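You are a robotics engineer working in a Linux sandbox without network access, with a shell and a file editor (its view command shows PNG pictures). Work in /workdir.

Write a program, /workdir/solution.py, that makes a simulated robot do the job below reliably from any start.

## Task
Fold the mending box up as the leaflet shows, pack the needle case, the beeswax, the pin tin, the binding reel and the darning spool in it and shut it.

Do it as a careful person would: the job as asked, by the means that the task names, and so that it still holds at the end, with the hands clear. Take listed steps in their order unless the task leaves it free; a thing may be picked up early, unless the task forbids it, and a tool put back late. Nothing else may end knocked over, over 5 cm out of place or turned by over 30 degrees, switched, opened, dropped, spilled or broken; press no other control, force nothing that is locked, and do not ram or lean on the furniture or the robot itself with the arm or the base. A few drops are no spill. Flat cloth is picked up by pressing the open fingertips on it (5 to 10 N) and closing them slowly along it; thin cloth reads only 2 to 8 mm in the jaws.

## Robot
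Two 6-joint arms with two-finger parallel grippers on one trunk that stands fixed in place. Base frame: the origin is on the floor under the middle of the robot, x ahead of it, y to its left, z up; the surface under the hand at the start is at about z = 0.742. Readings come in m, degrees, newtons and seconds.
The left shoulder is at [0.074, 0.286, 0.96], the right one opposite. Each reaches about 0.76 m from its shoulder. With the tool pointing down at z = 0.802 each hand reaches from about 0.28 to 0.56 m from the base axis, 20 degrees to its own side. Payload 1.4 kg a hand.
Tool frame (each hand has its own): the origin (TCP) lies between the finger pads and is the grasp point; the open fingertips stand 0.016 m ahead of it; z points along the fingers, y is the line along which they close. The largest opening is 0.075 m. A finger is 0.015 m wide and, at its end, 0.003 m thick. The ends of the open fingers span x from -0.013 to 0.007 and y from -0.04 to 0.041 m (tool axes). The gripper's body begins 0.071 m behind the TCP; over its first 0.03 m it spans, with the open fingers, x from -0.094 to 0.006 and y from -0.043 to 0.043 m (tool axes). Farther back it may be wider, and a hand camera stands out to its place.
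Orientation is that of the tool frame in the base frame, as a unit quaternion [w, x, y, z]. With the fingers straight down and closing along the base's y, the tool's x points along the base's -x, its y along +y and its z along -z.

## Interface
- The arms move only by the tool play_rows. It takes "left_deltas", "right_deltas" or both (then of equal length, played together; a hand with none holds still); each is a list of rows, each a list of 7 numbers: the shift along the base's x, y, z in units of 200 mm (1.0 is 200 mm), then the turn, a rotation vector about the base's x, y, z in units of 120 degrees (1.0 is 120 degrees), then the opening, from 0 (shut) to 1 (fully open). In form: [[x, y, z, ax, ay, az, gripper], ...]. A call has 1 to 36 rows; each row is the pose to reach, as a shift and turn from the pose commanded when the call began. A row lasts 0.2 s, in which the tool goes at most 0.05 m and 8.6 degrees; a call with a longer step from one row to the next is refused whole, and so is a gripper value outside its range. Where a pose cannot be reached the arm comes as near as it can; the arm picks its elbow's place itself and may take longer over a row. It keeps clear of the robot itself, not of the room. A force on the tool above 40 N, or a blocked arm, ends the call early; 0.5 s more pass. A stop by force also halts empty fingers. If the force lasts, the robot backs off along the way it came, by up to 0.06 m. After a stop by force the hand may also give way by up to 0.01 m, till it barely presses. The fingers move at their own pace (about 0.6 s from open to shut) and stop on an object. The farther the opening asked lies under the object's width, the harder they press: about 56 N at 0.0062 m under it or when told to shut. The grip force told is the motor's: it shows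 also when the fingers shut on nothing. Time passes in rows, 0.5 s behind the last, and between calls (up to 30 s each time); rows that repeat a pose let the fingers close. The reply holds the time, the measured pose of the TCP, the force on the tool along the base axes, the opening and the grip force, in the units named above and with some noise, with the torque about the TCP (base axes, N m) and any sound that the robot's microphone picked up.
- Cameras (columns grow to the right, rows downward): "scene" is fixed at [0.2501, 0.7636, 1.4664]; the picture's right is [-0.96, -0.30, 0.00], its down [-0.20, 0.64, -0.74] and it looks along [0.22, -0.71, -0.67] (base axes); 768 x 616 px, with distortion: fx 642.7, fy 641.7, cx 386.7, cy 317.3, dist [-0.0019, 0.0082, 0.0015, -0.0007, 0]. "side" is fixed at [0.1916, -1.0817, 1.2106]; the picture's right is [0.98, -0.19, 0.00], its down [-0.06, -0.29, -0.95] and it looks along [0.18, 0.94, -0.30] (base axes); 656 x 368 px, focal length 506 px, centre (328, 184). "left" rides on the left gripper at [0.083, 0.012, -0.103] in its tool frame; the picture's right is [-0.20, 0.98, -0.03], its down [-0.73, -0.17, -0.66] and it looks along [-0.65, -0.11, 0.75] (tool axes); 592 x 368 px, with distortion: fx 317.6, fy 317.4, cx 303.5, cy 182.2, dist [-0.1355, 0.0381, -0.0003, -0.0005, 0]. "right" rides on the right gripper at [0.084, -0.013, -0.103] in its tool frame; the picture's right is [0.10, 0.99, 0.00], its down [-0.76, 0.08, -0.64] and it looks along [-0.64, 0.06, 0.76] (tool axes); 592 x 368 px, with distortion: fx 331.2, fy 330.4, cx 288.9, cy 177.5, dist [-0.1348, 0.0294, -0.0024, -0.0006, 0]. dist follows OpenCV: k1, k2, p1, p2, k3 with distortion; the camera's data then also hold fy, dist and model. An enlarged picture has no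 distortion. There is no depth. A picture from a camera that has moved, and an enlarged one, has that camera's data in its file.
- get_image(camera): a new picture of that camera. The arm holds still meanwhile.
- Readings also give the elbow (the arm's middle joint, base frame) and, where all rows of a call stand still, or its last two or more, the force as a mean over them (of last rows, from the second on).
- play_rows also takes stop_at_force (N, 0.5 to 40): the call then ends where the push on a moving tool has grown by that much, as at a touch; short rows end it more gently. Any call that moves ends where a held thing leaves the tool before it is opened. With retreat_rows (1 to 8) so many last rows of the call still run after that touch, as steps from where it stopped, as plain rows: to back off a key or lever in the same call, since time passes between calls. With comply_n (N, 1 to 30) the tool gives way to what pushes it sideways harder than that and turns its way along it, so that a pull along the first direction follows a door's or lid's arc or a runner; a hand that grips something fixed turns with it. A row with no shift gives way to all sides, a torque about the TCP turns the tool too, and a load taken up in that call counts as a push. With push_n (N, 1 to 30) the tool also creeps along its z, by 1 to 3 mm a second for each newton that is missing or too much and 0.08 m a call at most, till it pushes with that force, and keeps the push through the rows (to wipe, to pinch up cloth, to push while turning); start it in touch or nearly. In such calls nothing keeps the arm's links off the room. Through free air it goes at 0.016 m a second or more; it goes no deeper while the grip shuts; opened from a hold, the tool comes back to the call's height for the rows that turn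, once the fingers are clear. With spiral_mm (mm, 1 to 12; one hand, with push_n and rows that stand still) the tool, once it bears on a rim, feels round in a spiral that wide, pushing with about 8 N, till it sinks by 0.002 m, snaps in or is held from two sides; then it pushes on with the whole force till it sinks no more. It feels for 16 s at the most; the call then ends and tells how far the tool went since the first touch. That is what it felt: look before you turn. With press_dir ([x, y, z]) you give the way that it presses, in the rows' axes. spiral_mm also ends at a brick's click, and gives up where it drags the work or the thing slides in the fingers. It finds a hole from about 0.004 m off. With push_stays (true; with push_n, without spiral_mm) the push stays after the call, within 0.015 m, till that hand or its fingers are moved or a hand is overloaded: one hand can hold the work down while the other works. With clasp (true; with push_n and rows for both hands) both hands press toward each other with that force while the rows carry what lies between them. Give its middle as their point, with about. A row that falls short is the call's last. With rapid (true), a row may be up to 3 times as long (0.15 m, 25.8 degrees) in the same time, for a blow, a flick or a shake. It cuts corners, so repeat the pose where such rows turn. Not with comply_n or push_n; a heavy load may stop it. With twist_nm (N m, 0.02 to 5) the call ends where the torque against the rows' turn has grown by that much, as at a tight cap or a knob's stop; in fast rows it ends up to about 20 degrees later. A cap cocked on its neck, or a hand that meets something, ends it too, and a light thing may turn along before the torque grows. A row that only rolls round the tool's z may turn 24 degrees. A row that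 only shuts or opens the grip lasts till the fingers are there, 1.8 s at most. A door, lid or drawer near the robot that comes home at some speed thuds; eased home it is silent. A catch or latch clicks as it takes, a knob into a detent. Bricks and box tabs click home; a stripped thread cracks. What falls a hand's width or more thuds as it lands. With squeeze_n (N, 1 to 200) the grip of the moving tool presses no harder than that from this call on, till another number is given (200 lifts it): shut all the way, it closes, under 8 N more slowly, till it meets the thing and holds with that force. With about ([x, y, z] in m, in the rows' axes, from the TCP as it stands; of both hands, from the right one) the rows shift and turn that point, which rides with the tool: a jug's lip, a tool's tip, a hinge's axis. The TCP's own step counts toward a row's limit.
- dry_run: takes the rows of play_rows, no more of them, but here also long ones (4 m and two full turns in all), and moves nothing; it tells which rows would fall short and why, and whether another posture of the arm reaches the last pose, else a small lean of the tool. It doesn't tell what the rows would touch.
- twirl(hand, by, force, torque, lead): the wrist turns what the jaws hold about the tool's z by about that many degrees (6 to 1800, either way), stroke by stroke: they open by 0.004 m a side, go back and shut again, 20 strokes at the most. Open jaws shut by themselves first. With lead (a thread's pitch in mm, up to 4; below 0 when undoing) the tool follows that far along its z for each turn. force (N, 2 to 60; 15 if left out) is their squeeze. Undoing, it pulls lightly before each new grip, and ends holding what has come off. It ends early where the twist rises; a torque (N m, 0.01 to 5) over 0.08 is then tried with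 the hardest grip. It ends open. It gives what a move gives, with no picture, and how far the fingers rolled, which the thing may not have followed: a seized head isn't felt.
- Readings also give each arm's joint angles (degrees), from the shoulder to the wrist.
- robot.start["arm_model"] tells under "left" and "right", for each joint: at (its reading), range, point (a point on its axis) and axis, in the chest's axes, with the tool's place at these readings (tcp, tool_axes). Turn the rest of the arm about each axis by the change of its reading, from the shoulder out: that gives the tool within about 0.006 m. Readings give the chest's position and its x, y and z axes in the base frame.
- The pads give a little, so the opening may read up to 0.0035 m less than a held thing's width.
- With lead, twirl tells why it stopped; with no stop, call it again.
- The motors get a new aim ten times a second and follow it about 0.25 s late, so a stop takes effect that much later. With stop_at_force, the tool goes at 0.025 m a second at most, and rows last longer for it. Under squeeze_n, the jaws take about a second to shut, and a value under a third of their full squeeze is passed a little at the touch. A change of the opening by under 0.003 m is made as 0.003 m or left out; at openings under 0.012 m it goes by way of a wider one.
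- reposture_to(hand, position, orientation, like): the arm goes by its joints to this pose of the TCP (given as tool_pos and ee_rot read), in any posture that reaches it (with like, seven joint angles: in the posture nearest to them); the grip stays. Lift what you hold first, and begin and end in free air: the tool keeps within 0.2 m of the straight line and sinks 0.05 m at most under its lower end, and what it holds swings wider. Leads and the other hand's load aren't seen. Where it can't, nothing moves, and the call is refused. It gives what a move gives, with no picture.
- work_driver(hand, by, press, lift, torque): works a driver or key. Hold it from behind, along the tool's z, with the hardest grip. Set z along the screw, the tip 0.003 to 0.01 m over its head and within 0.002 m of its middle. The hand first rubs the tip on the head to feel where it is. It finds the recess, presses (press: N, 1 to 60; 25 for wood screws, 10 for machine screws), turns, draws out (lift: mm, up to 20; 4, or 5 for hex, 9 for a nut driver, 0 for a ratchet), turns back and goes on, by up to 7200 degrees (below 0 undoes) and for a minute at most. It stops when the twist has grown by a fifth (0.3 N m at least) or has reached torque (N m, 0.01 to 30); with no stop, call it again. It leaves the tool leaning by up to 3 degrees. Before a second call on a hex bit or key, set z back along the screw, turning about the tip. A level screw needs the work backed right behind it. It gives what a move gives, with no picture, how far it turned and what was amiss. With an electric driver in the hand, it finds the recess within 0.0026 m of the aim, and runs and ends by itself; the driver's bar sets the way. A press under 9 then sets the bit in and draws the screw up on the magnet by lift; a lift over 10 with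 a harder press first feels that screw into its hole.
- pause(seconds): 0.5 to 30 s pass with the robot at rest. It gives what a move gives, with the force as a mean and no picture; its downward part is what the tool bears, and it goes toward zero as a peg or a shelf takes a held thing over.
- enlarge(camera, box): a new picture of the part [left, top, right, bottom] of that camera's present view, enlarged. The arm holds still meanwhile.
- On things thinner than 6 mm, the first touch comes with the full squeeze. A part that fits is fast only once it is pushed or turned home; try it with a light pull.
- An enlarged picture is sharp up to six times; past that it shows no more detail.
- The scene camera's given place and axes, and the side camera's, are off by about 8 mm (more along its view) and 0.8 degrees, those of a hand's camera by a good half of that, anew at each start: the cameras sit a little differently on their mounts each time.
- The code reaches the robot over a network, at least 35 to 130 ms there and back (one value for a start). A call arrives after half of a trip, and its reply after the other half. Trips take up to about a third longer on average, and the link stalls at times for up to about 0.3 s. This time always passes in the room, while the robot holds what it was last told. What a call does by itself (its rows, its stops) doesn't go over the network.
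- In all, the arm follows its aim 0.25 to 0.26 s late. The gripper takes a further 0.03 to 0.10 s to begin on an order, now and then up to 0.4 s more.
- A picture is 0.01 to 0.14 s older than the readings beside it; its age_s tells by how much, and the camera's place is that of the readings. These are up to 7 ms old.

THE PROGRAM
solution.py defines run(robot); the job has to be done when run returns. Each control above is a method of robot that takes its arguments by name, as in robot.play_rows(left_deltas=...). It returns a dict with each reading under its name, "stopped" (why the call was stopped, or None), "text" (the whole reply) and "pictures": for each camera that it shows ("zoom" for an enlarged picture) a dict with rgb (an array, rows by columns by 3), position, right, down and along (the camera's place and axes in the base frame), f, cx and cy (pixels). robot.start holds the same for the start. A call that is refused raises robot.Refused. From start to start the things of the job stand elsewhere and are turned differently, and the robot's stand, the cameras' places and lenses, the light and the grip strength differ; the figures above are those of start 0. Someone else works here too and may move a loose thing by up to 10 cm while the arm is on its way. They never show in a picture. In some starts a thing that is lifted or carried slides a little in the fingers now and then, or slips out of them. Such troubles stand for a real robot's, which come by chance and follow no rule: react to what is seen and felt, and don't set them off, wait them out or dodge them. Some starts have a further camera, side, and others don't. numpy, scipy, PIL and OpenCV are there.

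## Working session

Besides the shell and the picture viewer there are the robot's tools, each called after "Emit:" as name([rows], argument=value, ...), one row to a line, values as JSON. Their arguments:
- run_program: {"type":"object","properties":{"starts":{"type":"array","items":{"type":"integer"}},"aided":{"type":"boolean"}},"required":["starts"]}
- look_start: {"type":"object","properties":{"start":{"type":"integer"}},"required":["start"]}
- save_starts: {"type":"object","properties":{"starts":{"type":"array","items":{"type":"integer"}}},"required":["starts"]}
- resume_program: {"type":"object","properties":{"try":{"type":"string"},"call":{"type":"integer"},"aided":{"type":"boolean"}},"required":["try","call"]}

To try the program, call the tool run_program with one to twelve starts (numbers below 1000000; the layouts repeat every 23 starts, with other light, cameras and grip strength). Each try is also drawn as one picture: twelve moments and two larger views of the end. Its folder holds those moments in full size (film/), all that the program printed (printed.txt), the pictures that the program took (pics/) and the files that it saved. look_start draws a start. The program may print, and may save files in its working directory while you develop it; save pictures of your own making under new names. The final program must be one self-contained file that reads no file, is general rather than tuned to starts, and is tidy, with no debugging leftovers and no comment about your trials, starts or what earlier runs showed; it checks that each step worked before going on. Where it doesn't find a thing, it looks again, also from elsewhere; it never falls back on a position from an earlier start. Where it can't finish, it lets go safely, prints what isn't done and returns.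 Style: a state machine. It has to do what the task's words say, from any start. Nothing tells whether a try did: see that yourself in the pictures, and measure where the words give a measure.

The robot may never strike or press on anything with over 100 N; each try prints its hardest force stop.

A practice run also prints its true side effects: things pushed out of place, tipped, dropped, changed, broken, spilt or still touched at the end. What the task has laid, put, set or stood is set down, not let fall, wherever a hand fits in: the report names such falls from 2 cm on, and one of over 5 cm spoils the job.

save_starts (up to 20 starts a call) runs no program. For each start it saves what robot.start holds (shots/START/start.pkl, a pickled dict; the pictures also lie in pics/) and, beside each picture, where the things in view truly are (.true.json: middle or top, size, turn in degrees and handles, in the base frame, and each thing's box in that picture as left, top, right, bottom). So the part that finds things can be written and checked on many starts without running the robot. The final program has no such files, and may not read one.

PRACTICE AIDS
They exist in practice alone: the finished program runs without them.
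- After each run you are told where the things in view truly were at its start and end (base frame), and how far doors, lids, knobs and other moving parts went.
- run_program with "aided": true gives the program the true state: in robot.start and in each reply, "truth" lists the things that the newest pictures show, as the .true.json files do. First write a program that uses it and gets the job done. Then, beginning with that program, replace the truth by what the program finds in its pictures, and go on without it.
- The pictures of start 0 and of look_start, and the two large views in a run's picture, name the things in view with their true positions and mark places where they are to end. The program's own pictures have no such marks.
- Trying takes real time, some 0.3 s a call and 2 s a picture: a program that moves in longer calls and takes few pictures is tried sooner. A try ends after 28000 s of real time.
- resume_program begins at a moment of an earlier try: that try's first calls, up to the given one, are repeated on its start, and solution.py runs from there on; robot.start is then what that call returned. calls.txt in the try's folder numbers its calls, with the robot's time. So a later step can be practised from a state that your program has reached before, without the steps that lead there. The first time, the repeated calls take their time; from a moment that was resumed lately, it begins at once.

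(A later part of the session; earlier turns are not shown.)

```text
truly, at the end (base frame, m): mending box middle [0.267, 0.282, 0.731], turned -81.0 degrees; needle case middle [0.397, -0.044, 0.748], turned -69.0 degrees; mending box inside top [0.268, 0.282, 0.733], turned -81.0 degrees; beeswax middle [0.364, 0.012, 0.749], turned 110.0 degrees; pin tin middle [0.454, 0.056, 0.749], turned -2.0 degrees; binding reel middle [0.54, 0.004, 0.749], turned -17.0 degrees; darning spool middle [0.476, -0.018, 0.755], turned -37.0 degrees; mending box left side middle [0.249, 0.394, 0.731], turned to -0.0 degrees (shut 90.0, open 0.0); mending box left front ear middle [0.15, 0.378, 0.731], turned to -0.0 degrees (shut 90.0, open 0.0); mending box left back ear middle [0.346, 0.409, 0.731], turned to 0.0 degrees (shut 90.0, open 0.0); mending box front wall middle [0.17, 0.267, 0.731], turned to -0.0 degrees (shut 90.0, open 0.0); mending box wall top middle [0.145, 0.263, 0.731], turned to -0.0 degrees (shut 90.0, open 0.0); mending box inner wall middle [0.121, 0.259, 0.731], turned to -0.0 degrees (shut 90.0, open 0.0); mending box back wall middle [0.364, 0.297, 0.731], turned to 0.0 degrees (shut 90.0, open 0.0); mending box left lid wing middle [0.443, 0.414, 0.731], turned to 0.0 degrees (shut 90.0, open 0.0); mending box right side middle [0.284, 0.17, 0.731], turned to 0.0 degrees (shut 90.0, open 0.0)
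truly, parts that move: mending box back wall turns from 90 (shut) to 0 (open) degrees: 0 at the start, 0 to 0 on the way, 0 at the end; mending box right back ear turns from 90 (shut) to 0 (open) degrees: 0 at the start, 0 to 0 on the way, 0 at the end; mending box lid turns from 90 (shut) to 0 (open) degrees: 0 at the start, 0 to 0 on the way, 0 at the end; mending box right side turns from 90 (shut) to 0 (open) degrees: 0 at the start, 0 to 0 on the way, 0 at the end; mending box left back ear turns from 90 (shut) to 0 (open) degrees: 0 at the start, 0 to 0 on the way, 0 at the end; mending box right lid wing turns from 90 (shut) to 0 (open) degrees: 0 at the start, 0 to 0 on the way, 0 at the end; mending box left side turns from 90 (shut) to 0 (open) degrees: -0 at the start, -0 to -0 on the way, -0 at the end; mending box left lid wing turns from 90 (shut) to 0 (open) degrees: 0 at the start, 0 to 0 on the way, 0 at the end

start 100: the program ran to its end; ended at 87 s after 59 calls; force stops 0; side effects: none; picture: runs/043_start100/film.png
truly, at the start (base frame, m): mending box middle [0.408, 0.129, 0.736], turned -64.0 degrees; needle case middle [0.535, -0.249, 0.753], turned -27.0 degrees; mending box inside top [0.409, 0.13, 0.737], turned -64.0 degrees; beeswax middle [0.44, -0.25, 0.754], turned -24.0 degrees; pin tin middle [0.453, -0.158, 0.754], turned -81.0 degrees; binding reel middle [0.528, -0.1, 0.753], turned -142.0 degrees; darning spool middle [0.55, -0.164, 0.759], turned -143.0 degrees; mending box front wall middle [0.319, 0.086, 0.736], turned to -0.0 degrees (shut 90.0, open 0.0); mending box wall top middle [0.297, 0.075, 0.736], turned to -0.0 degrees (shut 90.0, open 0.0); mending box inner wall middle [0.275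, 0.065, 0.736], turned to -0.0 degrees (shut 90.0, open 0.0); mending box right front ear middle [0.367, -0.016, 0.736], turned to -0.0 degrees (shut 90.0, open 0.0); mending box left front ear middle [0.268, 0.187, 0.736], turned to -0.0 degrees (shut 90.0, open 0.0); mending box right side middle [0.457, 0.027, 0.736], turned to 0.0 degrees (shut 90.0, open 0.0); mending box left side middle [0.358, 0.231, 0.736], turned to 0.0 degrees (shut 90.0, open 0.0); mending box back wall middle [0.496, 0.172, 0.736], turned to -0.0 degrees (shut 90.0, open 0.0); mending box right back ear middle [0.545, 0.07, 0.736], turned to 0.0 degrees (shut 90.0, open 0.0)
truly, at the end (base frame, m): mending box middle [0.408, 0.129, 0.736], turned -64.0 degrees; needle case middle [0.535, -0.249, 0.753], turned -27.0 degrees; mending box inside top [0.409, 0.13, 0.737], turned -64.0 degrees; beeswax middle [0.44, -0.25, 0.754], turned -24.0 degrees; pin tin middle [0.453, -0.158, 0.754], turned -81.0 degrees; binding reel middle [0.528, -0.1, 0.753], turned -142.0 degrees; darning spool middle [0.55, -0.164, 0.759], turned -143.0 degrees
truly, parts that move: mending box front wall turns from 90 (shut) to 0 (open) degrees: -0 at the start, -0 to -0 on the way, -0 at the end; mending box wall top turns from 90 (shut) to 0 (open) degrees: -0 at the start, -0 to -0 on the way, -0 at the end; mending box inner wall turns from 90 (shut) to 0 (open) degrees: -0 at the start, -0 to -0 on the way, -0 at the end; mending box right front ear turns from 90 (shut) to 0 (open) degrees: -0 at the start, -0 to -0 on the way, -0 at the end; mending box left front ear turns from 90 (shut) to 0 (open) degrees: -0 at the start, -0 to -0 on the way, -0 at the end; mending box right side turns from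 90 (shut) to 0 (open) degrees: 0 at the start, 0 to 0 on the way, 0 at the end; mending box left side turns from 90 (shut) to 0 (open) degrees: 0 at the start, 0 to 0 on the way, 0 at the end; mending box back wall turns from 90 (shut) to 0 (open) degrees: -0 at the start, -0 to -0 on the way, -0 at the end

start 108: the program ran to its end; ended at 89 s after 65 calls; force stops 0; side effects: none; picture: runs/043_start108/film.png
truly, at the start (base frame, m): mending box middle [0.405, 0.317, 0.732], turned 12.0 degrees; needle case middle [0.405, -0.018, 0.749], turned -128.0 degrees; mending box inside top [0.404, 0.318, 0.734], turned 12.0 degrees; beeswax middle [0.388, 0.054, 0.75], turned 118.0 degrees; pin tin middle [0.328, -0.003, 0.75], turned -63.0 degrees; binding reel middle [0.269, -0.001, 0.75], turned -15.0 degrees; darning spool middle [0.316, 0.072, 0.756], turned -108.0 degrees; mending box left side middle [0.294, 0.293, 0.732], turned to 0.0 degrees (shut 90.0, open 0.0); mending box left front ear middle [0.316, 0.195, 0.732], turned to -0.0 degrees (shut 90.0, open 0.0); mending box left back ear middle [0.274, 0.388, 0.732], turned to 0.0 degrees (shut 90.0, open 0.0); mending box front wall middle [0.426, 0.221, 0.732], turned to -0.0 degrees (shut 90.0, open 0.0); mending box wall top middle [0.431, 0.196, 0.732], turned to -0.0 degrees (shut 90.0, open 0.0); mending box inner wall middle [0.436, 0.172, 0.732], turned to 0.0 degrees (shut 90.0, open 0.0); mending box back wall middle [0.384, 0.413, 0.732], turned to -0.0 degrees (shut 90.0, open 0.0); mending box left lid wing middle [0.263, 0.484, 0.732], turned to 0.0 degrees (shut 90.0, open 0.0); mending box right side middle [0.515, 0.341, 0.732], turned to 0.0 degrees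 (shut 90.0, open 0.0)
truly, at the end (base frame, m): mending box middle [0.405, 0.317, 0.732], turned 12.0 degrees; needle case middle [0.405, -0.018, 0.749], turned -128.0 degrees; mending box inside top [0.404, 0.318, 0.734], turned 12.0 degrees; beeswax middle [0.388, 0.054, 0.75], turned 118.0 degrees; pin tin middle [0.328, -0.003, 0.75], turned -63.0 degrees; binding reel middle [0.269, -0.001, 0.75], turned -15.0 degrees; darning spool middle [0.316, 0.072, 0.756], turned -108.0 degrees; mending box left back ear middle [0.274, 0.388, 0.732], turned to 0.0 degrees (shut 90.0, open 0.0); mending box left lid wing middle [0.263, 0.484, 0.732], turned to 0.0 degrees (shut 90.0, open 0.0); mending box left side middle [0.294, 0.293, 0.732], turned to 0.0 degrees (shut 90.0, open 0.0); mending box back wall middle [0.384, 0.413, 0.732], turned to -0.0 degrees (shut 90.0, open 0.0); mending box lid middle [0.364, 0.504, 0.732], turned to 0.0 degrees (shut 90.0, open 0.0); mending box lid flap middle [0.345, 0.59, 0.732], turned to 0.0 degrees (shut 90.0, open 0.0); mending box left front ear middle [0.316, 0.195, 0.732], turned to -0.0 degrees (shut 90.0, open 0.0); mending box right lid wing middle [0.465, 0.528, 0.732], turned to 0.0 degrees (shut 90.0, open 0.0); mending box front wall middle [0.426, 0.221, 0.732], turned to -0.0 degrees (shut 90.0, open 0.0)
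truly, parts that move: mending box left side turns from 90 (shut) to 0 (open) degrees: 0 at the start, 0 to 0 on the way, 0 at the end; mending box left front ear turns from 90 (shut) to 0 (open) degrees: -0 at the start, -0 to -0 on the way, -0 at the end; mending box left back ear turns from 90 (shut) to 0 (open) degrees: 0 at the start, 0 to 0 on the way, 0 at the end; mending box front wall turns from 90 (shut) to 0 (open) degrees: -0 at the start, -0 to -0 on the way, -0 at the end; mending box wall top turns from 90 (shut) to 0 (open) degrees: -0 at the start, -0 to -0 on the way, -0 at the end; mending box inner wall turns from 90 (shut) to 0 (open) degrees: 0 at the start, 0 to 0 on the way, 0 at the end; mending box back wall turns from 90 (shut) to 0 (open) degrees: -0 at the start, -0 to -0 on the way, -0 at the end; mending box left lid wing turns from 90 (shut) to 0 (open) degrees: 0 at the start, 0 to 0 on the way, 0 at the end

start 113: the program ran to its end; ended at 86 s after 59 calls; force stops 0; side effects: none; picture: runs/043_start113/film.png
truly, at the start (base frame, m): mending box middle [0.307, 0.326, 0.74], turned -86.0 degrees; needle case middle [0.523, -0.055, 0.757], turned 166.0 degrees; mending box inside top [0.309, 0.326, 0.741], turned -86.0 degrees; beeswax middle [0.425, -0.105, 0.757], turned 150.0 degrees; pin tin middle [0.404, -0.001, 0.758], turned 119.0 degrees; binding reel middle [0.428, 0.043, 0.756], turned -106.0 degrees; darning spool middle [0.508, -0.005, 0.762], turned -179.0 degrees; mending box right side middle [0.314, 0.213, 0.74], turned to 0.0 degrees (shut 90.0, open 0.0); mending box right front ear middle [0.214, 0.206, 0.74], turned to -0.0 degrees (shut 90.0, open 0.0); mending box right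 back ear middle [0.412, 0.219, 0.74], turned to 0.0 degrees (shut 90.0, open 0.0); mending box front wall middle [0.209, 0.319, 0.74], turned to -0.0 degrees (shut 90.0, open 0.0); mending box wall top middle [0.184, 0.317, 0.74], turned to -0.0 degrees (shut 90.0, open 0.0); mending box inner wall middle [0.16, 0.316, 0.74], turned to 0.0 degrees (shut 90.0, open 0.0); mending box back wall middle [0.405, 0.332, 0.74], turned to -0.0 degrees (shut 90.0, open 0.0); mending box right lid wing middle [0.507, 0.235, 0.74], turned to 0.0 degrees (shut 90.0, open 0.0); mending box left side middle [0.299, 0.438, 0.74], turned to 0.0 degrees (shut 90.0, open 0.0)
truly, at the end (base frame, m): mending box middle [0.307, 0.326, 0.74], turned -86.0 degrees; needle case middle [0.523, -0.055, 0.757], turned 166.0 degrees; mending box inside top [0.309, 0.326, 0.741], turned -86.0 degrees; beeswax middle [0.425, -0.105, 0.757], turned 150.0 degrees; pin tin middle [0.404, -0.001, 0.758], turned 119.0 degrees; binding reel middle [0.428, 0.043, 0.756], turned -106.0 degrees; darning spool middle [0.508, -0.005, 0.762], turned -179.0 degrees; mending box left front ear middle [0.199, 0.432, 0.74], turned to -0.0 degrees (shut 90.0, open 0.0); mending box left side middle [0.299, 0.438, 0.74], turned to 0.0 degrees (shut 90.0, open 0.0); mending box front wall middle [0.209, 0.319, 0.74], turned to -0.0 degrees (shut 90.0, open 0.0); mending box wall top middle [0.184, 0.317, 0.74], turned to -0.0 degrees (shut 90.0, open 0.0); mending box inner wall middle [0.16, 0.316, 0.74], turned to 0.0 degrees (shut 90.0, open 0.0); mending box left back ear middle [0.397, 0.445, 0.74], turned to 0.0 degrees (shut 90.0, open 0.0); mending box right front ear middle [0.214, 0.206, 0.74], turned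 to -0.0 degrees (shut 90.0, open 0.0); mending box back wall middle [0.405, 0.332, 0.74], turned to -0.0 degrees (shut 90.0, open 0.0); mending box right side middle [0.314, 0.213, 0.74], turned to 0.0 degrees (shut 90.0, open 0.0)
truly, parts that move: mending box right side turns from 90 (shut) to 0 (open) degrees: 0 at the start, 0 to 0 on the way, 0 at the end; mending box right front ear turns from 90 (shut) to 0 (open) degrees: -0 at the start, -0 to -0 on the way, -0 at the end; mending box right back ear turns from 90 (shut) to 0 (open) degrees: 0 at the start, 0 to 0 on the way, 0 at the end; mending box front wall turns from 90 (shut) to 0 (open) degrees: -0 at the start, -0 to -0 on the way, -0 at the end; mending box wall top turns from 90 (shut) to 0 (open) degrees: -0 at the start, -0 to -0 on the way, -0 at the end; mending box inner wall turns from 90 (shut) to 0 (open) degrees: 0 at the start, 0 to 0 on the way, 0 at the end; mending box back wall turns from 90 (shut) to 0 (open) degrees: -0 at the start, -0 to -0 on the way, -0 at the end; mending box right lid wing turns from 90 (shut) to 0 (open) degrees: 0 at the start, 0 to 0 on the way, 0 at the end

start 114: the program ran to its end; ended at 87 s after 62 calls; force stops 0; side effects: none; picture: runs/043_start114/film.png
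truly, at the start (base frame, m): mending box middle [0.345, 0.325, 0.742], turned -40.0 degrees; needle case middle [0.536, 0.024, 0.76], turned -130.0 degrees; mending box inside top [0.346, 0.326, 0.744], turned -40.0 degrees; beeswax middle [0.569, -0.059, 0.761], turned -64.0 degrees; pin tin middle [0.484, -0.066, 0.76], turned 91.0 degrees; binding reel middle [0.414, -0.052, 0.76], turned -169.0 degrees; darning spool middle [0.463, 0.018, 0.766], turned 148.0 degrees; mending box inner wall middle [0.25, 0.212, 0.742], turned to 0.0 degrees (shut 90.0, open 0.0); mending box wall top middle [0.266, 0.231, 0.742], turned to -0.0 degrees (shut 90.0, open 0.0); mending box front wall middle [0.282, 0.25, 0.742], turned to -0.0 degrees (shut 90.0, open 0.0); mending box right front ear middle [0.367, 0.175, 0.742], turned to -0.0 degrees (shut 90.0, open 0.0); mending box left front ear middle [0.194, 0.321, 0.742], turned to -0.0 degrees (shut 90.0, open 0.0); mending box right side middle [0.431, 0.252, 0.742], turned to 0.0 degrees (shut 90.0, open 0.0); mending box left side middle [0.259, 0.398, 0.742], turned to 0.0 degrees (shut 90.0, open 0.0); mending box back wall middle [0.409, 0.4, 0.742], turned to -0.0 degrees (shut 90.0, open 0.0); mending box right back ear middle [0.494, 0.327, 0.742], turned to 0.0 degrees (shut 90.0, open 0.0)
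truly, at the end (base frame, m): mending box middle [0.345, 0.325, 0.742], turned -40.0 degrees; needle case middle [0.536, 0.024, 0.76], turned -130.0 degrees; mending box inside top [0.346, 0.326, 0.744], turned -40.0 degrees; beeswax middle [0.569, -0.059, 0.761], turned -64.0 degrees; pin tin middle [0.484, -0.066, 0.76], turned 91.0 degrees; binding reel middle [0.414, -0.052, 0.76], turned -169.0 degrees; darning spool middle [0.463, 0.018, 0.766], turned 148.0 degrees; mending box left side middle [0.259, 0.398, 0.742], turned to 0.0 degrees (shut 90.0, open 0.0); mending box left front ear middle [0.194, 0.321, 0.742], turned to -0.0 degrees (shut 90.0, open 0.0); mending box left back ear middle [0.322, 0.472, 0.742], turned to 0.0 degrees (shut 90.0, open 0.0); mending box left lid wing middle [0.391, 0.54, 0.742], turned to 0.0 degrees (shut 90.0, open 0.0); mending box front wall middle [0.282, 0.25, 0.742], turned to -0.0 degrees (shut 90.0, open 0.0); mending box back wall middle [0.409, 0.4, 0.742], turned to -0.0 degrees (shut 90.0, open 0.0); mending box wall top middle [0.266, 0.231, 0.742], turned to -0.0 degrees (shut 90.0, open 0.0); mending box inner wall middle [0.25, 0.212, 0.742], turned to 0.0 degrees (shut 90.0, open 0.0); mending box lid middle [0.469, 0.471, 0.742], turned to 0.0 degrees (shut 90.0, open 0.0)
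truly, parts that move: mending box inner wall turns from 90 (shut) to 0 (open) degrees: 0 at the start, 0 to 0 on the way, 0 at the end; mending box wall top turns from 90 (shut) to 0 (open) degrees: -0 at the start, -0 to -0 on the way, -0 at the end; mending box front wall turns from 90 (shut) to 0 (open) degrees: -0 at the start, -0 to -0 on the way, -0 at the end; mending box right front ear turns from 90 (shut) to 0 (open) degrees: -0 at the start, -0 to -0 on the way, -0 at the end; mending box left front ear turns from 90 (shut) to 0 (open) degrees: -0 at the start, -0 to -0 on the way, -0 at the end; mending box right side turns from 90 (shut) to 0 (open) degrees: 0 at the start, 0 to 0 on the way, 0 at the end; mending box left side turns from 90 (shut) to 0 (open) degrees: 0 at the start, 0 to 0 on the way, 0 at the end; mending box back wall turns from 90 (shut) to 0 (open) degrees: -0 at the start, -0 to -0 on the way, -0 at the end

start 102: the program ran to its end; ended at 91 s after 65 calls; force stops 0; side effects: none; picture: runs/043_start102/film.png
truly, at the start (base frame, m): mending box middle [0.317, 0.232, 0.734], turned -84.0 degrees; needle case middle [0.552, -0.022, 0.751], turned -51.0 degrees; mending box inside top [0.319, 0.232, 0.736], turned -84.0 degrees; beeswax middle [0.541, -0.077, 0.752], turned -2.0 degrees; pin tin middle [0.478, -0.106, 0.752], turned -105.0 degrees; binding reel middle [0.379, -0.046, 0.751], turned -17.0 degrees; darning spool middle [0.479, 0.012, 0.757], turned -45.0 degrees; mending box right side middle [0.33, 0.12, 0.734], turned to 0.0 degrees (shut 90.0, open 0.0); mending box right front ear middle [0.23, 0.109, 0.734], turned to -0.0 degrees (shut 90.0, open 0.0); notions board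 middle [0.49, -0.047, 0.737], turned 91.0 degrees; mending box front wall middle [0.219, 0.221, 0.734], turned to -0.0 degrees (shut 90.0, open 0.0); mending box right back ear middle [0.426, 0.131, 0.734], turned to 0.0 degrees (shut 90.0, open 0.0); mending box wall top middle [0.195, 0.218, 0.734], turned to -0.0 degrees (shut 90.0, open 0.0); mending box back wall middle [0.415, 0.243, 0.734], turned to -0.0 degrees (shut 90.0, open 0.0); mending box inner wall middle [0.17, 0.216, 0.734], turned to -0.0 degrees (shut 90.0, open 0.0); mending box left side middle [0.304, 0.345, 0.734], turned to 0.0 degrees (shut 90.0, open 0.0)
truly, at the end (base frame, m): mending box middle [0.317, 0.232, 0.734], turned -84.0 degrees; needle case middle [0.552, -0.022, 0.751], turned -51.0 degrees; mending box inside top [0.319, 0.232, 0.736], turned -84.0 degrees; beeswax middle [0.541, -0.077, 0.752], turned -2.0 degrees; pin tin middle [0.478, -0.106, 0.752], turned -105.0 degrees; binding reel middle [0.379, -0.046, 0.751], turned -17.0 degrees; darning spool middle [0.479, 0.012, 0.757], turned -45.0 degrees; mending box left front ear middle [0.205, 0.333, 0.734], turned to -0.0 degrees (shut 90.0, open 0.0); mending box left side middle [0.304, 0.345, 0.734], turned to 0.0 degrees (shut 90.0, open 0.0); mending box inner wall middle [0.17, 0.216, 0.734], turned to -0.0 degrees (shut 90.0, open 0.0); mending box wall top middle [0.195, 0.218, 0.734], turned to -0.0 degrees (shut 90.0, open 0.0); mending box front wall middle [0.219, 0.221, 0.734], turned to -0.0 degrees (shut 90.0, open 0.0); mending box left back ear middle [0.402, 0.355, 0.734], turned to 0.0 degrees (shut 90.0, open 0.0)
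truly, parts that move: mending box right side turns from 90 (shut) to 0 (open) degrees: 0 at the start, 0 to 0 on the way, 0 at the end; mending box right front ear turns from 90 (shut) to 0 (open) degrees: -0 at the start, -0 to -0 on the way, -0 at the end; mending box front wall turns from 90 (shut) to 0 (open) degrees: -0 at the start, -0 to -0 on the way, -0 at the end; mending box right back ear turns from 90 (shut) to 0 (open) degrees: 0 at the start, 0 to 0 on the way, 0 at the end; mending box wall top turns from 90 (shut) to 0 (open) degrees: -0 at the start, -0 to -0 on the way, -0 at the end; mending box back wall turns from 90 (shut) to 0 (open) degrees: -0 at the start, -0 to -0 on the way, -0 at the end; mending box inner wall turns from 90 (shut) to 0 (open) degrees: -0 at the start, -0 to -0 on the way, -0 at the end; mending box left side turns from 90 (shut) to 0 (open) degrees: 0 at the start, 0 to 0 on the way, 0 at the end
```

```bash
cd /workdir && cat src/track.py src/arm.py
```

```text
def behind(balls, P, eye):
    """Which points lie behind one of the balls."""
    centre, radius = balls[:, :3] - eye, balls[:, 3] + 3 * MM
    keep = np.linalg.norm(centre, axis=1) > radius + 0.02
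    centre, radius = centre[keep], radius[keep]
    far = np.linalg.norm(P - eye, axis=1, keepdims=True)
    t = (P - eye) / far @ centre.T
    return (((centre ** 2).sum(1) - t ** 2 < radius ** 2) & (t > 0) & (t < far + radius)).any(1)


class Shot(View):
    """A view made ready for finding the carton's edges. `slack` is the doubt in its pose (rad, m)."""

    def __init__(self, pic, T=None, balls=np.zeros((0, 4)), slack=(0.1 * DEG, 0.5 * MM)):
        super().__init__(pic)
        self.T = self.T if T is None else T
        self.balls, self.slack = balls, np.repeat(slack, 3)
        self.colour = cv2.GaussianBlur(self.rgb.astype(np.float32), (0, 0), 0.8)
        self.pale = self.colour @ np.float32([0, 0.3, 0.7])
        bright = self.colour.max(2)
        dark = (bright < 0.36 * np.percentile(bright, 90)).astype(np.uint8)
        size = max(9, int(self.f[0] / 160) | 1)
        self.dark = cv2.dilate(cv2.erode(dark, np.ones((size + 6, size + 6))), np.ones((size + 18, size + 18)))

    def edges(self, box, T, panels):
        """The cut edges in sight: panel numbers, flat points, pixels, outward normals, and whether it must get darker outward."""
        eye = T[:3, 3]
        k = np.where(np.isin(CUT_OF, [NAMES.index(name) for name in panels]))[0]
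        index, R = CUT_OF[k], box.stack[CUT_OF[k], :3, :3]
        toward = eye - box.carry(index, CUT_AT[k])
        toward /= np.linalg.norm(toward, axis=1, keepdims=True)
        facing = (toward * R[:, :, 2]).sum(1)
        flat = CUT_AT[k] + np.sign(facing)[:, None] * UP * THICK / 2
        P, out = box.carry(index, flat), np.einsum('nij,nj->ni', R, CUT_OUT[k])
        U = self.project(P, T)
        t = self.project(P + np.cross(R[:, :, 2], out) * MM, T) - U
        length = np.linalg.norm(t, axis=1)
        n = t[:, ::-1] * (1, -1) / (length[:, None] + 1e-9)
        n *= np.sign((n * (self.project(P + out * MM, T) - U)).sum(1))[:, None]
        darker = ((toward * out).sum(1) > 0.25) | (P[:, 2] < box.T[2, 3] + 5 * MM)
        ok = self.inside(U, 6) & (sample(self.dark, U) == 0) & (length > 0.25 * MM * self.f[0] / np.linalg.norm(P - eye, axis=1))
        ok[ok] = ~box.hides(eye, P[ok], index[ok]) & ~behind(self.balls, P[ok], eye)
        return index[ok], flat[ok], U[ok], n[ok], darker[ok]

    def contrast(self, U, n, darker, offsets):
        """The step in colour across an edge, at each offset along its normal, and the brightness there."""
        steps = np.r_[offsets[0] - 0.5, offsets, offsets[-1] + 0.5]
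        C = sample(self.colour, U[:, None] + n[:, None] * steps[None, :, None])
        D = C[:, :-2] - C[:, 2:]
        D = np.where(darker[:, None], D @ vec(0, 0.3, 0.7), np.abs(D).max(2))
        D[(C[:, :-2].min(2) == 0) | (C[:, 2:].min(2) == 0)] = 0
        return D, C[:, 1:-1].mean(2) + 20

    def match(self, box, T, panels, radius):
        """For each edge point in sight the nearest strong edge of the picture."""
        index, flat, U, n, darker = self.edges(box, T, panels)
        s = np.arange(-radius, radius + 0.1, 0.5)
        D, level = self.contrast(U, n, darker, s)
        i, j = np.arange(len(U)), np.clip((np.sqrt(np.maximum(D, 0)) * (1 - 0.5 * (s / radius) ** 2)).argmax(1), 1, len(s) - 2)
        for _ in range(3):
            j = np.clip(j + np.stack([D[i, j - 1], D[i, j] + 1e-6, D[i, j + 1]]).argmax(0) - 1, 1, len(s) - 2)
        a, b, c = D[i, j - 1], D[i, j], D[i, j + 1]
        offset = s[j] + 0.5 * np.clip(0.5 * (a - c) / np.minimum(a - 2 * b + c, -1e-6), -1, 1)
        return dict(index=index, flat=flat, pixel=U + n * offset[:, None], normal=n, strong=b > 0.025 * level[i, j])

    def misses(self, box, T, found):
        return np.nan_to_num(((self.project(box.carry(found['index'], found['flat']), T) - found['pixel']) * found['normal']).sum(1), nan=9)

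    def swing_onto(self, box, span):
        """The turn of the camera, within `span` degrees, that best lays the flat blank on the picture."""
        b = cv2.GaussianBlur(np.log(self.pale + 12), (0, 0), 3)
        G = np.dstack([cv2.Sobel(b, -1, 1, 0), cv2.Sobel(b, -1, 0, 1)]) / 8
        G = (G / (np.linalg.norm(G, axis=2, keepdims=True) + 0.02) * (1 - self.dark[..., None])).astype(np.float32)
        index, flat, _, n, _ = self.edges(box, self.T, NAMES)
        P, n = box.carry(index, flat)[::2], n[::2]
        steps = np.arange(-span, span + 0.1, 4.5 / self.f[0] / DEG)
        turns = np.array(list(itertools.product(steps, steps, np.linspace(-span, span, 9))))
        R = Rot.from_rotvec(turns * DEG).as_matrix()
        score = -(sample(G, self.project(apply(inv(self.T), P) @ R, np.eye(4))) * n).sum((1, 2))
        return self.T @ pose(R[score.argmax()])


def fit(box, shots, panels=NAMES, place=(0, 0, 0, 0, 0, 0), creases=None, radii=(8, 5, 3, 2)):
    """Fit the carton to its edges in the shots.

    `place` is the doubt in its pose (turns, then shifts, in its own axes) and `creases` that in each free angle.
    Returns the carton, the cameras' poses, and for each shot the edges that were looked for, marked 'good' where met.
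    """
    creases = creases or {}
    spread = np.r_[place, list(creases.values()), np.concatenate([shot.slack for shot in shots])]
    own = 6 + len(creases)

    def carton(x):
        x = x * spread
        return Carton(box.T @ pose(rot(x[:3]), x[3:6]), {**box.angles, **{c: box[c] + d for c, d in zip(creases, x[6:own])}})

    def cameras(x):
        return [shot.T @ pose(rot(c[:3]), c[3:]) for shot, c in zip(shots, (x * spread)[own:].reshape(-1, 6))]

    def misses(model, poses):
        return np.concatenate([shot.misses(model, T, f) for shot, T, f in zip(shots, poses, found)])

    x, free = np.zeros(len(spread)), np.where(spread > 0)[0]
    for radius in radii:
        model, poses = carton(x), cameras(x)
        found = [shot.match(model, T, panels, radius) for shot, T in zip(shots, poses)]
        strong = np.concatenate([f['strong'] for f in found])
        r = misses(model, poses)
        nudged = [(k, x + 1e-3 * np.eye(len(x))[k]) for k in free]
        J = np.array([(misses(carton(y), poses) if k < own else misses(model, cameras(y))) - r for k, y in nudged]).T / 1e-3
        step = np.zeros(len(free))
        for scale in (radius, radius / 2, radius / 4, radius / 4):
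            w = strong / (1 + ((r + J @ step) / scale) ** 2) / max(1.0, radius / 3) ** 2
            step = -np.linalg.solve(J.T @ (J * w[:, None]) + np.eye(len(free)), J.T @ (w * r) + x[free])
        x[free] += step
    model, poses = carton(x), cameras(x)
    for shot, T, f in zip(shots, poses, found):
        f['good'] = f['strong'] & (np.abs(shot.misses(model, T, f)) < 1.2)
    return model, poses, found


def share(found):
    """How many of the edge points were met, and what part of all they are."""
    good = np.concatenate([f['good'] for f in found])
    return good.sum(), good.sum() / max(len(good), 1)


def search_blank(shot, height, cell=3 * MM):
    """The flat blank's pose on a level plane, searched for over the whole table."""
    Y, X = np.meshgrid(np.arange(-0.6, 0.9, cell), np.arange(-0.1, 1.1, cell))
    U = shot.project(np.stack([X, Y, np.full_like(X, height)], -1))
    b = cv2.GaussianBlur(np.log(sample(shot.pale, U) + 12), (0, 0), 1.5)
    G = np.dstack([cv2.Sobel(b, -1, 0, 1), cv2.Sobel(b, -1, 1, 0)]) / 8
    G = G / (np.linalg.norm(G, axis=2, keepdims=True) + 0.015) * (shot.inside(U, 8) & (sample(shot.dark, U) == 0))[..., None]
    spectrum, best = np.fft.rfft2(G, axes=(0, 1)), (-np.inf, None)
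    for yaw in np.arange(-180, 180, 2) * DEG:
        R, pattern = rot(UP * yaw), np.zeros(G.shape)
        ij = np.round(CUT_AT @ R.T / cell).astype(int)
        pattern[ij[:, 0], ij[:, 1]] = -(CUT_OUT @ R.T)[:, :2]
        score = np.fft.irfft2((spectrum * np.conj(np.fft.rfft2(pattern, axes=(0, 1)))).sum(2), X.shape)
        k = np.unravel_index(score.argmax(), X.shape)
        if score[k] > best[0]:
            best = score[k], Carton(pose(R, (X[k], Y[k], height)))
    return best[1]


# ---------------------------------------------------------------------------------------------
# The arms
# ---------------------------------------------------------------------------------------------

OPEN = 0.075
TIP = vec(0, 0, 0.016)
JOINTS = [0, 1, 3, 4, 5, 6]
LINKS, FINGERS, PADS = 16, 50, 36  # how many balls cover the arm's links, the fingers, and their front halves
FRICTION = vec(0.13, 0.22, 0.22, 0.15, 0.15, 0.18) * DEG
STIFFNESS = vec(80, 80, 80, 10, 10, 10)
# What calibration finds: joint zeros, mount tilt, mount shift, camera turn, camera shift, wrist give.
ERROR_USUAL = np.r_[np.zeros(6), 0, -1.2 * DEG, np.zeros(9), 0.4 * DEG]
ERROR_SPREAD = np.r_[vec(1.5, 1.5, 1.2, 2.5, 2.5, 3, 0.3, 0.4) * DEG, [0.015] * 3, [0.4 * DEG] * 3, [0.005] * 3, 0.15 * DEG]


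def tip_at(R, tip):
    """Tool pose with the point between the fingertips at `tip`."""
    return pose(R, np.asarray(tip, float) - R @ TIP)


def slanted(out, angle):
    """Direction at this angle from the vertical toward `out`."""
    return out * np.sin(angle)[..., None] + UP * np.cos(angle)[..., None]


def level_axes(yaw):
    c, s = np.cos(yaw), np.sin(yaw)
    return np.stack([c, s, 0 * c], -1), np.stack([-s, c, 0 * c], -1)


class Arm:
    """One arm: its joints, the errors of its readings, and what it was last told. Takes arrays of postures."""

    def __init__(self, side, start):
        model, chest = start['arm_model'][side], np.array(start['chest position'])
        at, p = np.array(model['at'])[JOINTS] * DEG, np.array(model['point'])[JOINTS] + chest
        self.side, self.mirror = side, -np.sign(model['axis'][0][2])
        self.low, self.high = (np.array(model['range'])[JOINTS] + (1.5, -1.5)).T * DEG
        self.low[[2, 4]], self.high[4] = (27 * DEG, 12 * DEG), 168 * DEG
        self.base, out = vec(*p[0, :2], p[1, 2]), level_axes(-self.mirror * at[0])[0]
        self.lengths = np.linalg.norm([p[1] - self.base, p[2] - p[1], p[3] - p[2], np.cross(p[4] - p[3], model['axis'][JOINTS[4]])], axis=1)
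        self.crank = at[1] + at[2] - math.atan2((p[3] - p[2]) @ out, (p[3] - p[2])[2])
        self.hand = np.zeros(3)
        self.hand = apply(inv(self.chain(at)[0]), model['tcp'] + chest)
        self.errors = ERROR_USUAL.copy()
        self.read(start)
        self.mount = inv(self.reading) @ View(start['pictures'][side]).T
        self.shape = self.hand_shape()
        self.gap = min(self.width, OPEN)
        self.restart()

    def read(self, reply):
        if self.side + '_tool_pos' in reply:
            w, x, y, z = reply[self.side + '_ee_rot']
            self.reading = pose(Rot.from_quat([x, y, z, w]).as_matrix(), reply[self.side + '_tool_pos'])
            self.q = self.inverse(self.reading)
            self.force = np.array(reply.get(self.side + '_mean force', reply[self.side + '_contact_force']))
            self.width = reply[self.side + '_grip_width']

    def restart(self):
        """Take the present reading as what was last commanded."""
        self.command, self.goal = self.reading.copy(), self.q.copy()
        self.slip, self.bias, self.push = np.zeros(6), np.zeros(3), np.zeros(3)

    def chain(self, q):
        """Tool pose, and a point and the axis of each joint, of the ideal arm."""
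        q, m = np.moveaxis(q, -1, 0), self.mirror
        out, across = level_axes(-m * q[0])
        pitch = q[1] + q[2] + q[3]
        ahead, over = slanted(out, pitch), slanted(out, pitch - math.pi / 2)
        links = [0 * out, out, slanted(out, q[1]), slanted(out, q[1] + q[2] - self.crank), ahead, 0 * out]
        points = self.base + np.cumsum(np.stack(links, -2) * np.r_[0, self.lengths, 0][:, None], -2)
        z = ahead * np.sin(q[4])[..., None] - m * across * np.cos(q[4])[..., None]
        x = m * np.cross(z, over) * np.sin(q[5])[..., None] - over * np.cos(q[5])[..., None]
        T = np.zeros(z.shape[:-1] + (4, 4)) + np.eye(4)
        T[..., :3, :3] = np.stack([x, np.cross(z, x), z], -1)
        T[..., :3, 3] = points[..., 5, :] + T[..., :3, :3] @ self.hand
        return T, points, np.stack([0 * out - m * UP, across, across, across, m * over, -m * z], -2)

    def inverse(self, T):
        """The ideal arm's joints for a tool pose; the elbow comes out straight where it is too far."""
        x, z, m = T[..., :3, 0], T[..., :3, 2], self.mirror
        wrist = T[..., :3, 3] - T[..., :3, :3] @ self.hand - self.base
        yaw = np.arctan2(wrist[..., 1], wrist[..., 0])
        out, across = level_axes(yaw)
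        pitch = np.arctan2((z * out).sum(-1), z[..., 2]) % (2 * math.pi)
        over = slanted(out, pitch - math.pi / 2)
        shoulder, upper, fore, last = self.lengths
        r, h = (wrist * out).sum(-1) - shoulder - last * np.sin(pitch), wrist[..., 2] - last * np.cos(pitch)
        elbow = np.arccos(np.clip((r * r + h * h - upper ** 2 - fore ** 2) / (2 * upper * fore), -1, 1))
        rise = np.arctan2(r, h) - np.arctan2(fore * np.sin(elbow), upper + fore * np.cos(elbow))
        return np.stack([-m * yaw, rise, elbow + self.crank, pitch - rise - elbow - self.crank, np.arccos(np.clip(-m * (z * across).sum(-1), -1, 1)),
                         np.arctan2(m * (x * np.cross(z, over)).sum(-1), -(x * over).sum(-1))], -1)

    def faults(self, q, errors=None):
        """By how much the real joints differ from their readings, and the real mount from the ideal one."""
        e = self.errors if errors is None else errors
        pitch, load = q[..., 1:4].sum(-1), np.zeros(q.shape)
        load[..., 3], load[..., 4] = 1.3 * np.sin(pitch), -0.55 * np.cos(q[..., 4]) * np.cos(pitch)
        return e[:6] + e[17] * load + 0.08 * DEG * np.tanh(load / 0.05), shifted(turn_about(self.base - 0.04 * UP, vec(e[6], e[7], 0), 1), e[8:11])

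    def true_chain(self, q, errors=None):
        """The chain of the real arm, at joint readings q."""
        off, M = self.faults(q, errors)
        T, points, axes = self.chain(q + off)
        return M @ T, apply(M, points), axes @ M[:3, :3].T

    def reach(self, T):
        """The joint readings at which the real tool has this pose."""
        q = self.inverse(inv(self.faults(self.q)[1]) @ T)
        return q - self.faults(q - self.faults(q)[0])[0]

    def spare(self, q):
        """How far the joints are from their limits."""
        return np.minimum(q - self.low, self.high - q).min(-1)

    def camera(self, q, errors=None):
        e = self.errors if errors is None else errors
        return self.true_chain(q, e)[0] @ self.mount @ pose(rot(e[11:14]), e[14:17])

    @property
    def T(self):
        return self.true_chain(self.q)[0]

    @property
    def aim(self):
        return self.true_chain(self.goal)[0]

    @property
    def tip(self):
        return apply(self.T, TIP)

    def lean(self, q, push):
        """How far each joint must be sent beyond q for the fingertips to push with this force."""
        T, points, axes = self.chain(q)
        tip = T[..., :3, :3] @ TIP + T[..., :3, 3]
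        return (np.cross(axes, tip[..., None, :] - points) * push[..., None, :]).sum(-1) / STIFFNESS

    def hand_shape(self):
        """Balls that cover the shut hand: x, y, z and radius in the tool frame, and which way each goes as it opens."""
        balls = []
        for back, radius, across in ((2, 2, (4, 0, -5)), (8, 2.5, (4, -3, -10)), (16, 3, (3, -6, -15)), (25, 4, (2, -9, -20)),
                                     (36, 6, (0, -13, -26)), (49, 9, (-3, -18, -33)), (63, 12, (-6, -25, -44)),
                                     (79, 14, (-8, -32, -56, -80))):
            balls += [(x, m * radius, 16 - back, radius, m) for x in across for m in (1, -1)]
        balls += [(x, y, -82, 13, 0) for x in (-6, -31, -57, -82) for y in (-31, 0, 31)]
        balls += [(-44, 0, z, 31, 0) for z in (-112, -140, -168)] + [(-80, 0, -103, 14, 0)]
        lens = self.mount[:3, 3] / MM - 12 * self.mount[:3, 2]
        balls += [(*(lens + t * (vec(-16, 0, -122) - lens)), 18 if t == 0 else 8, 0) for t in np.arange(0, 1, 0.17)]
        return np.array(balls) * (MM, MM, MM, MM, 0.5)

    def hand_balls(self, T, gap):
        local = self.shape[:, :3] + np.multiply.outer(gap, self.shape[:, 4:] * (0, 1, 0))
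        P = local @ np.swapaxes(T[..., :3, :3], -1, -2) + T[..., None, :3, 3]
        return np.concatenate([P, 0 * P[..., :1] + self.shape[:, 3:4]], -1)

    def link_balls(self, q):
        _, p, axes = self.true_chain(q)
        p, axes = np.moveaxis(p, -2, 0), np.moveaxis(axes, -2, 0)
        bulge = 0.05 * np.cross(p[3] - p[2], axes[2]) / self.lengths[2]
        links = [(p[j] + t * (p[j + 1] - p[j]), 0.048) for j in (1, 2) for t in np.linspace(0, 1, 6)]
        links += [(p[2] + t * (p[3] - p[2]) + (1 - t) * bulge, 0.04) for t in (0.25, 0.5)]
        links += [(p[4] + 0.06 * self.mirror * axes[4], 0.038), ((p[3] + p[4]) / 2 + 0.02 * self.mirror * axes[4], 0.04)]
        return np.stack([np.concatenate([P, 0 * P[..., :1] + radius], -1) for P, radius in links], -2)

    def balls(self, q, gap):
        """Balls that cover the whole arm in the base frame, the upper arm's first."""
        return np.concatenate([self.link_balls(q), self.hand_balls(self.true_chain(q)[0], gap)], -2)


class Rig:
    """Moves one or both arms along paths of joint readings."""

    def __init__(self, robot):
        self.robot = robot
        self.left, self.right = self.arms = [Arm(side, robot.start) for side in ('left', 'right')]
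        self.heard = ''

    def other(self, arm):
        return self.right if arm is self.left else self.left

    def take(self, reply):
        for arm in self.arms:
            arm.read(reply)
        self.heard += ' '.join(line for line in reply['text'].splitlines() if 'sound' in line or 'heard' in line)
        return reply

    def play(self, tracks, speed=0.15, spin=35, **options):
        """tracks: for each arm equally many (joint readings, opening, push); speed in m/s, spin in degrees/s."""
        keys = {arm: np.array([np.r_[key] for key in [(arm.goal, arm.gap, arm.push)] + track]) for arm, track in tracks.items()}
        spans = []
        for arm, K in keys.items():
            P = [arm.chain(k[:6])[0] for k in K]
            halfway = [arm.chain(k[:6])[0] for k in (K[1:] + K[:-1]) / 2]
            steps = 2.1 * np.array([np.maximum(apart(a, m), apart(m, b)) for a, m, b in zip(P, halfway, P[1:])])
            change = np.abs(np.diff(K, axis=0))
            spans += [steps[:, 0] / speed, steps[:, 1] / DEG / spin, change[:, :6].max(1) / DEG / 45,
                      change[:, 6] / min(0.1, 2 * speed), change[:, 7:].max(1) / 12]
        clock = np.r_[0, np.cumsum(np.max(spans, 0) + 1e-6)]
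        times = np.linspace(0, clock[-1], int(clock[-1] / 0.2) + 2)[1:]
        for part in np.array_split(times, (len(times) + 35) // 36):
            rows = {arm.side + '_deltas': self.rows(arm, np.array([np.interp(part, clock, k) for k in K.T]).T) for arm, K in keys.items()}
            reply = self.take(self.robot.play_rows(**rows, **options))
            for arm in keys: REC.append((arm.side, arm.q, arm.inverse(arm.command), arm.force, reply[arm.side + '_ft_torque']))  #D
            if reply['stopped'] or 'out of reach' in reply['text']:
                for arm in keys:
                    arm.restart()
                raise Stuck('the move was cut short: %s' % (reply['stopped'] or 'out of reach'))

    @staticmethod
    def rows(arm, steps):
        """Rows for play_rows, leading each joint by the angle that friction and the push hold it back."""
        rows, first = [], arm.command
        for step in steps:
            arm.slip = np.clip(arm.slip + (step[:6] - arm.goal) / (0.2 * DEG), -1, 1)
            arm.goal, arm.gap, arm.push = step[:6], step[6], step[7:]
            T = shifted(arm.chain(arm.goal + arm.slip * FRICTION + arm.lean(arm.goal, arm.push))[0], arm.bias)
            far, turn = apart(arm.command, T)
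            arm.command = T = blend(arm.command, T, 1 / max(1, far / 0.049, turn / DEG / 8.5))
            row = np.r_[(T[:3, 3] - first[:3, 3]) / 0.2, rotvec(T[:3, :3] @ first[:3, :3].T) / DEG / 120, np.clip(arm.gap / OPEN, 0, 1)]
            rows.append(row.tolist())
        return rows

    def trace(self, paths):
        """Joint tracks for straight moves through (tool pose, opening, push) stations."""
        paths = {arm: [(arm.aim, arm.gap, arm.push)] + list(path) for arm, path in paths.items()}
        tracks = {arm: [(arm.goal,)] for arm in paths}
        for i in range(1, len(next(iter(paths.values())))):
            far, turn = np.max([apart(path[i - 1][0], path[i][0]) for path in paths.values()], 0)
            count = int(max(far / 0.012, turn / DEG / 5)) + 1
            for arm, path in paths.items():
                (A, a, f), (B, b, g) = path[i - 1], path[i]
                for t in np.arange(1, count + 1) / count:
                    q = arm.reach(blend(A, B, t))
                    if arm.spare(q) < 0:
                        raise Stuck('the %s hand cannot reach' % arm.side)
                    tracks[arm].append((q, a + t * (b - a), f + t * (g - f)))
        return {arm: track[1:] for arm, track in tracks.items()}

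    def follow(self, paths, speed=0.1, **options):
        self.play(self.trace(paths), speed, **options)

    def move(self, arm, *poses, gap=None, push=np.zeros(3), speed=0.1, **options):
        self.follow({arm: [(T, arm.gap if gap is None else gap, push) for T in poses or [arm.aim]]}, speed, **options)

    def settle(self, *arms, within=0.7 * MM, free=None):
        """Nudge the hands until they stand where they were sent. `free` gives the directions in which a hand in touch can move."""
        axes = {arm: np.array((free or {}).get(arm, np.eye(3))) for arm in arms}
        for gain in (0.8, 0.7, 0.6, 0.6):
            off = {arm: axes[arm] @ (apply(arm.aim, TIP) - arm.tip) @ axes[arm] for arm in arms}
            off = {arm: d for arm, d in off.items() if np.linalg.norm(d) > within}
            if not off:
                return
            for arm, d in off.items():
                arm.bias = np.clip(arm.bias + gain * d, -0.015, 0.015)
            self.play({arm: [(arm.goal, arm.gap, arm.push)] for arm in off})
```

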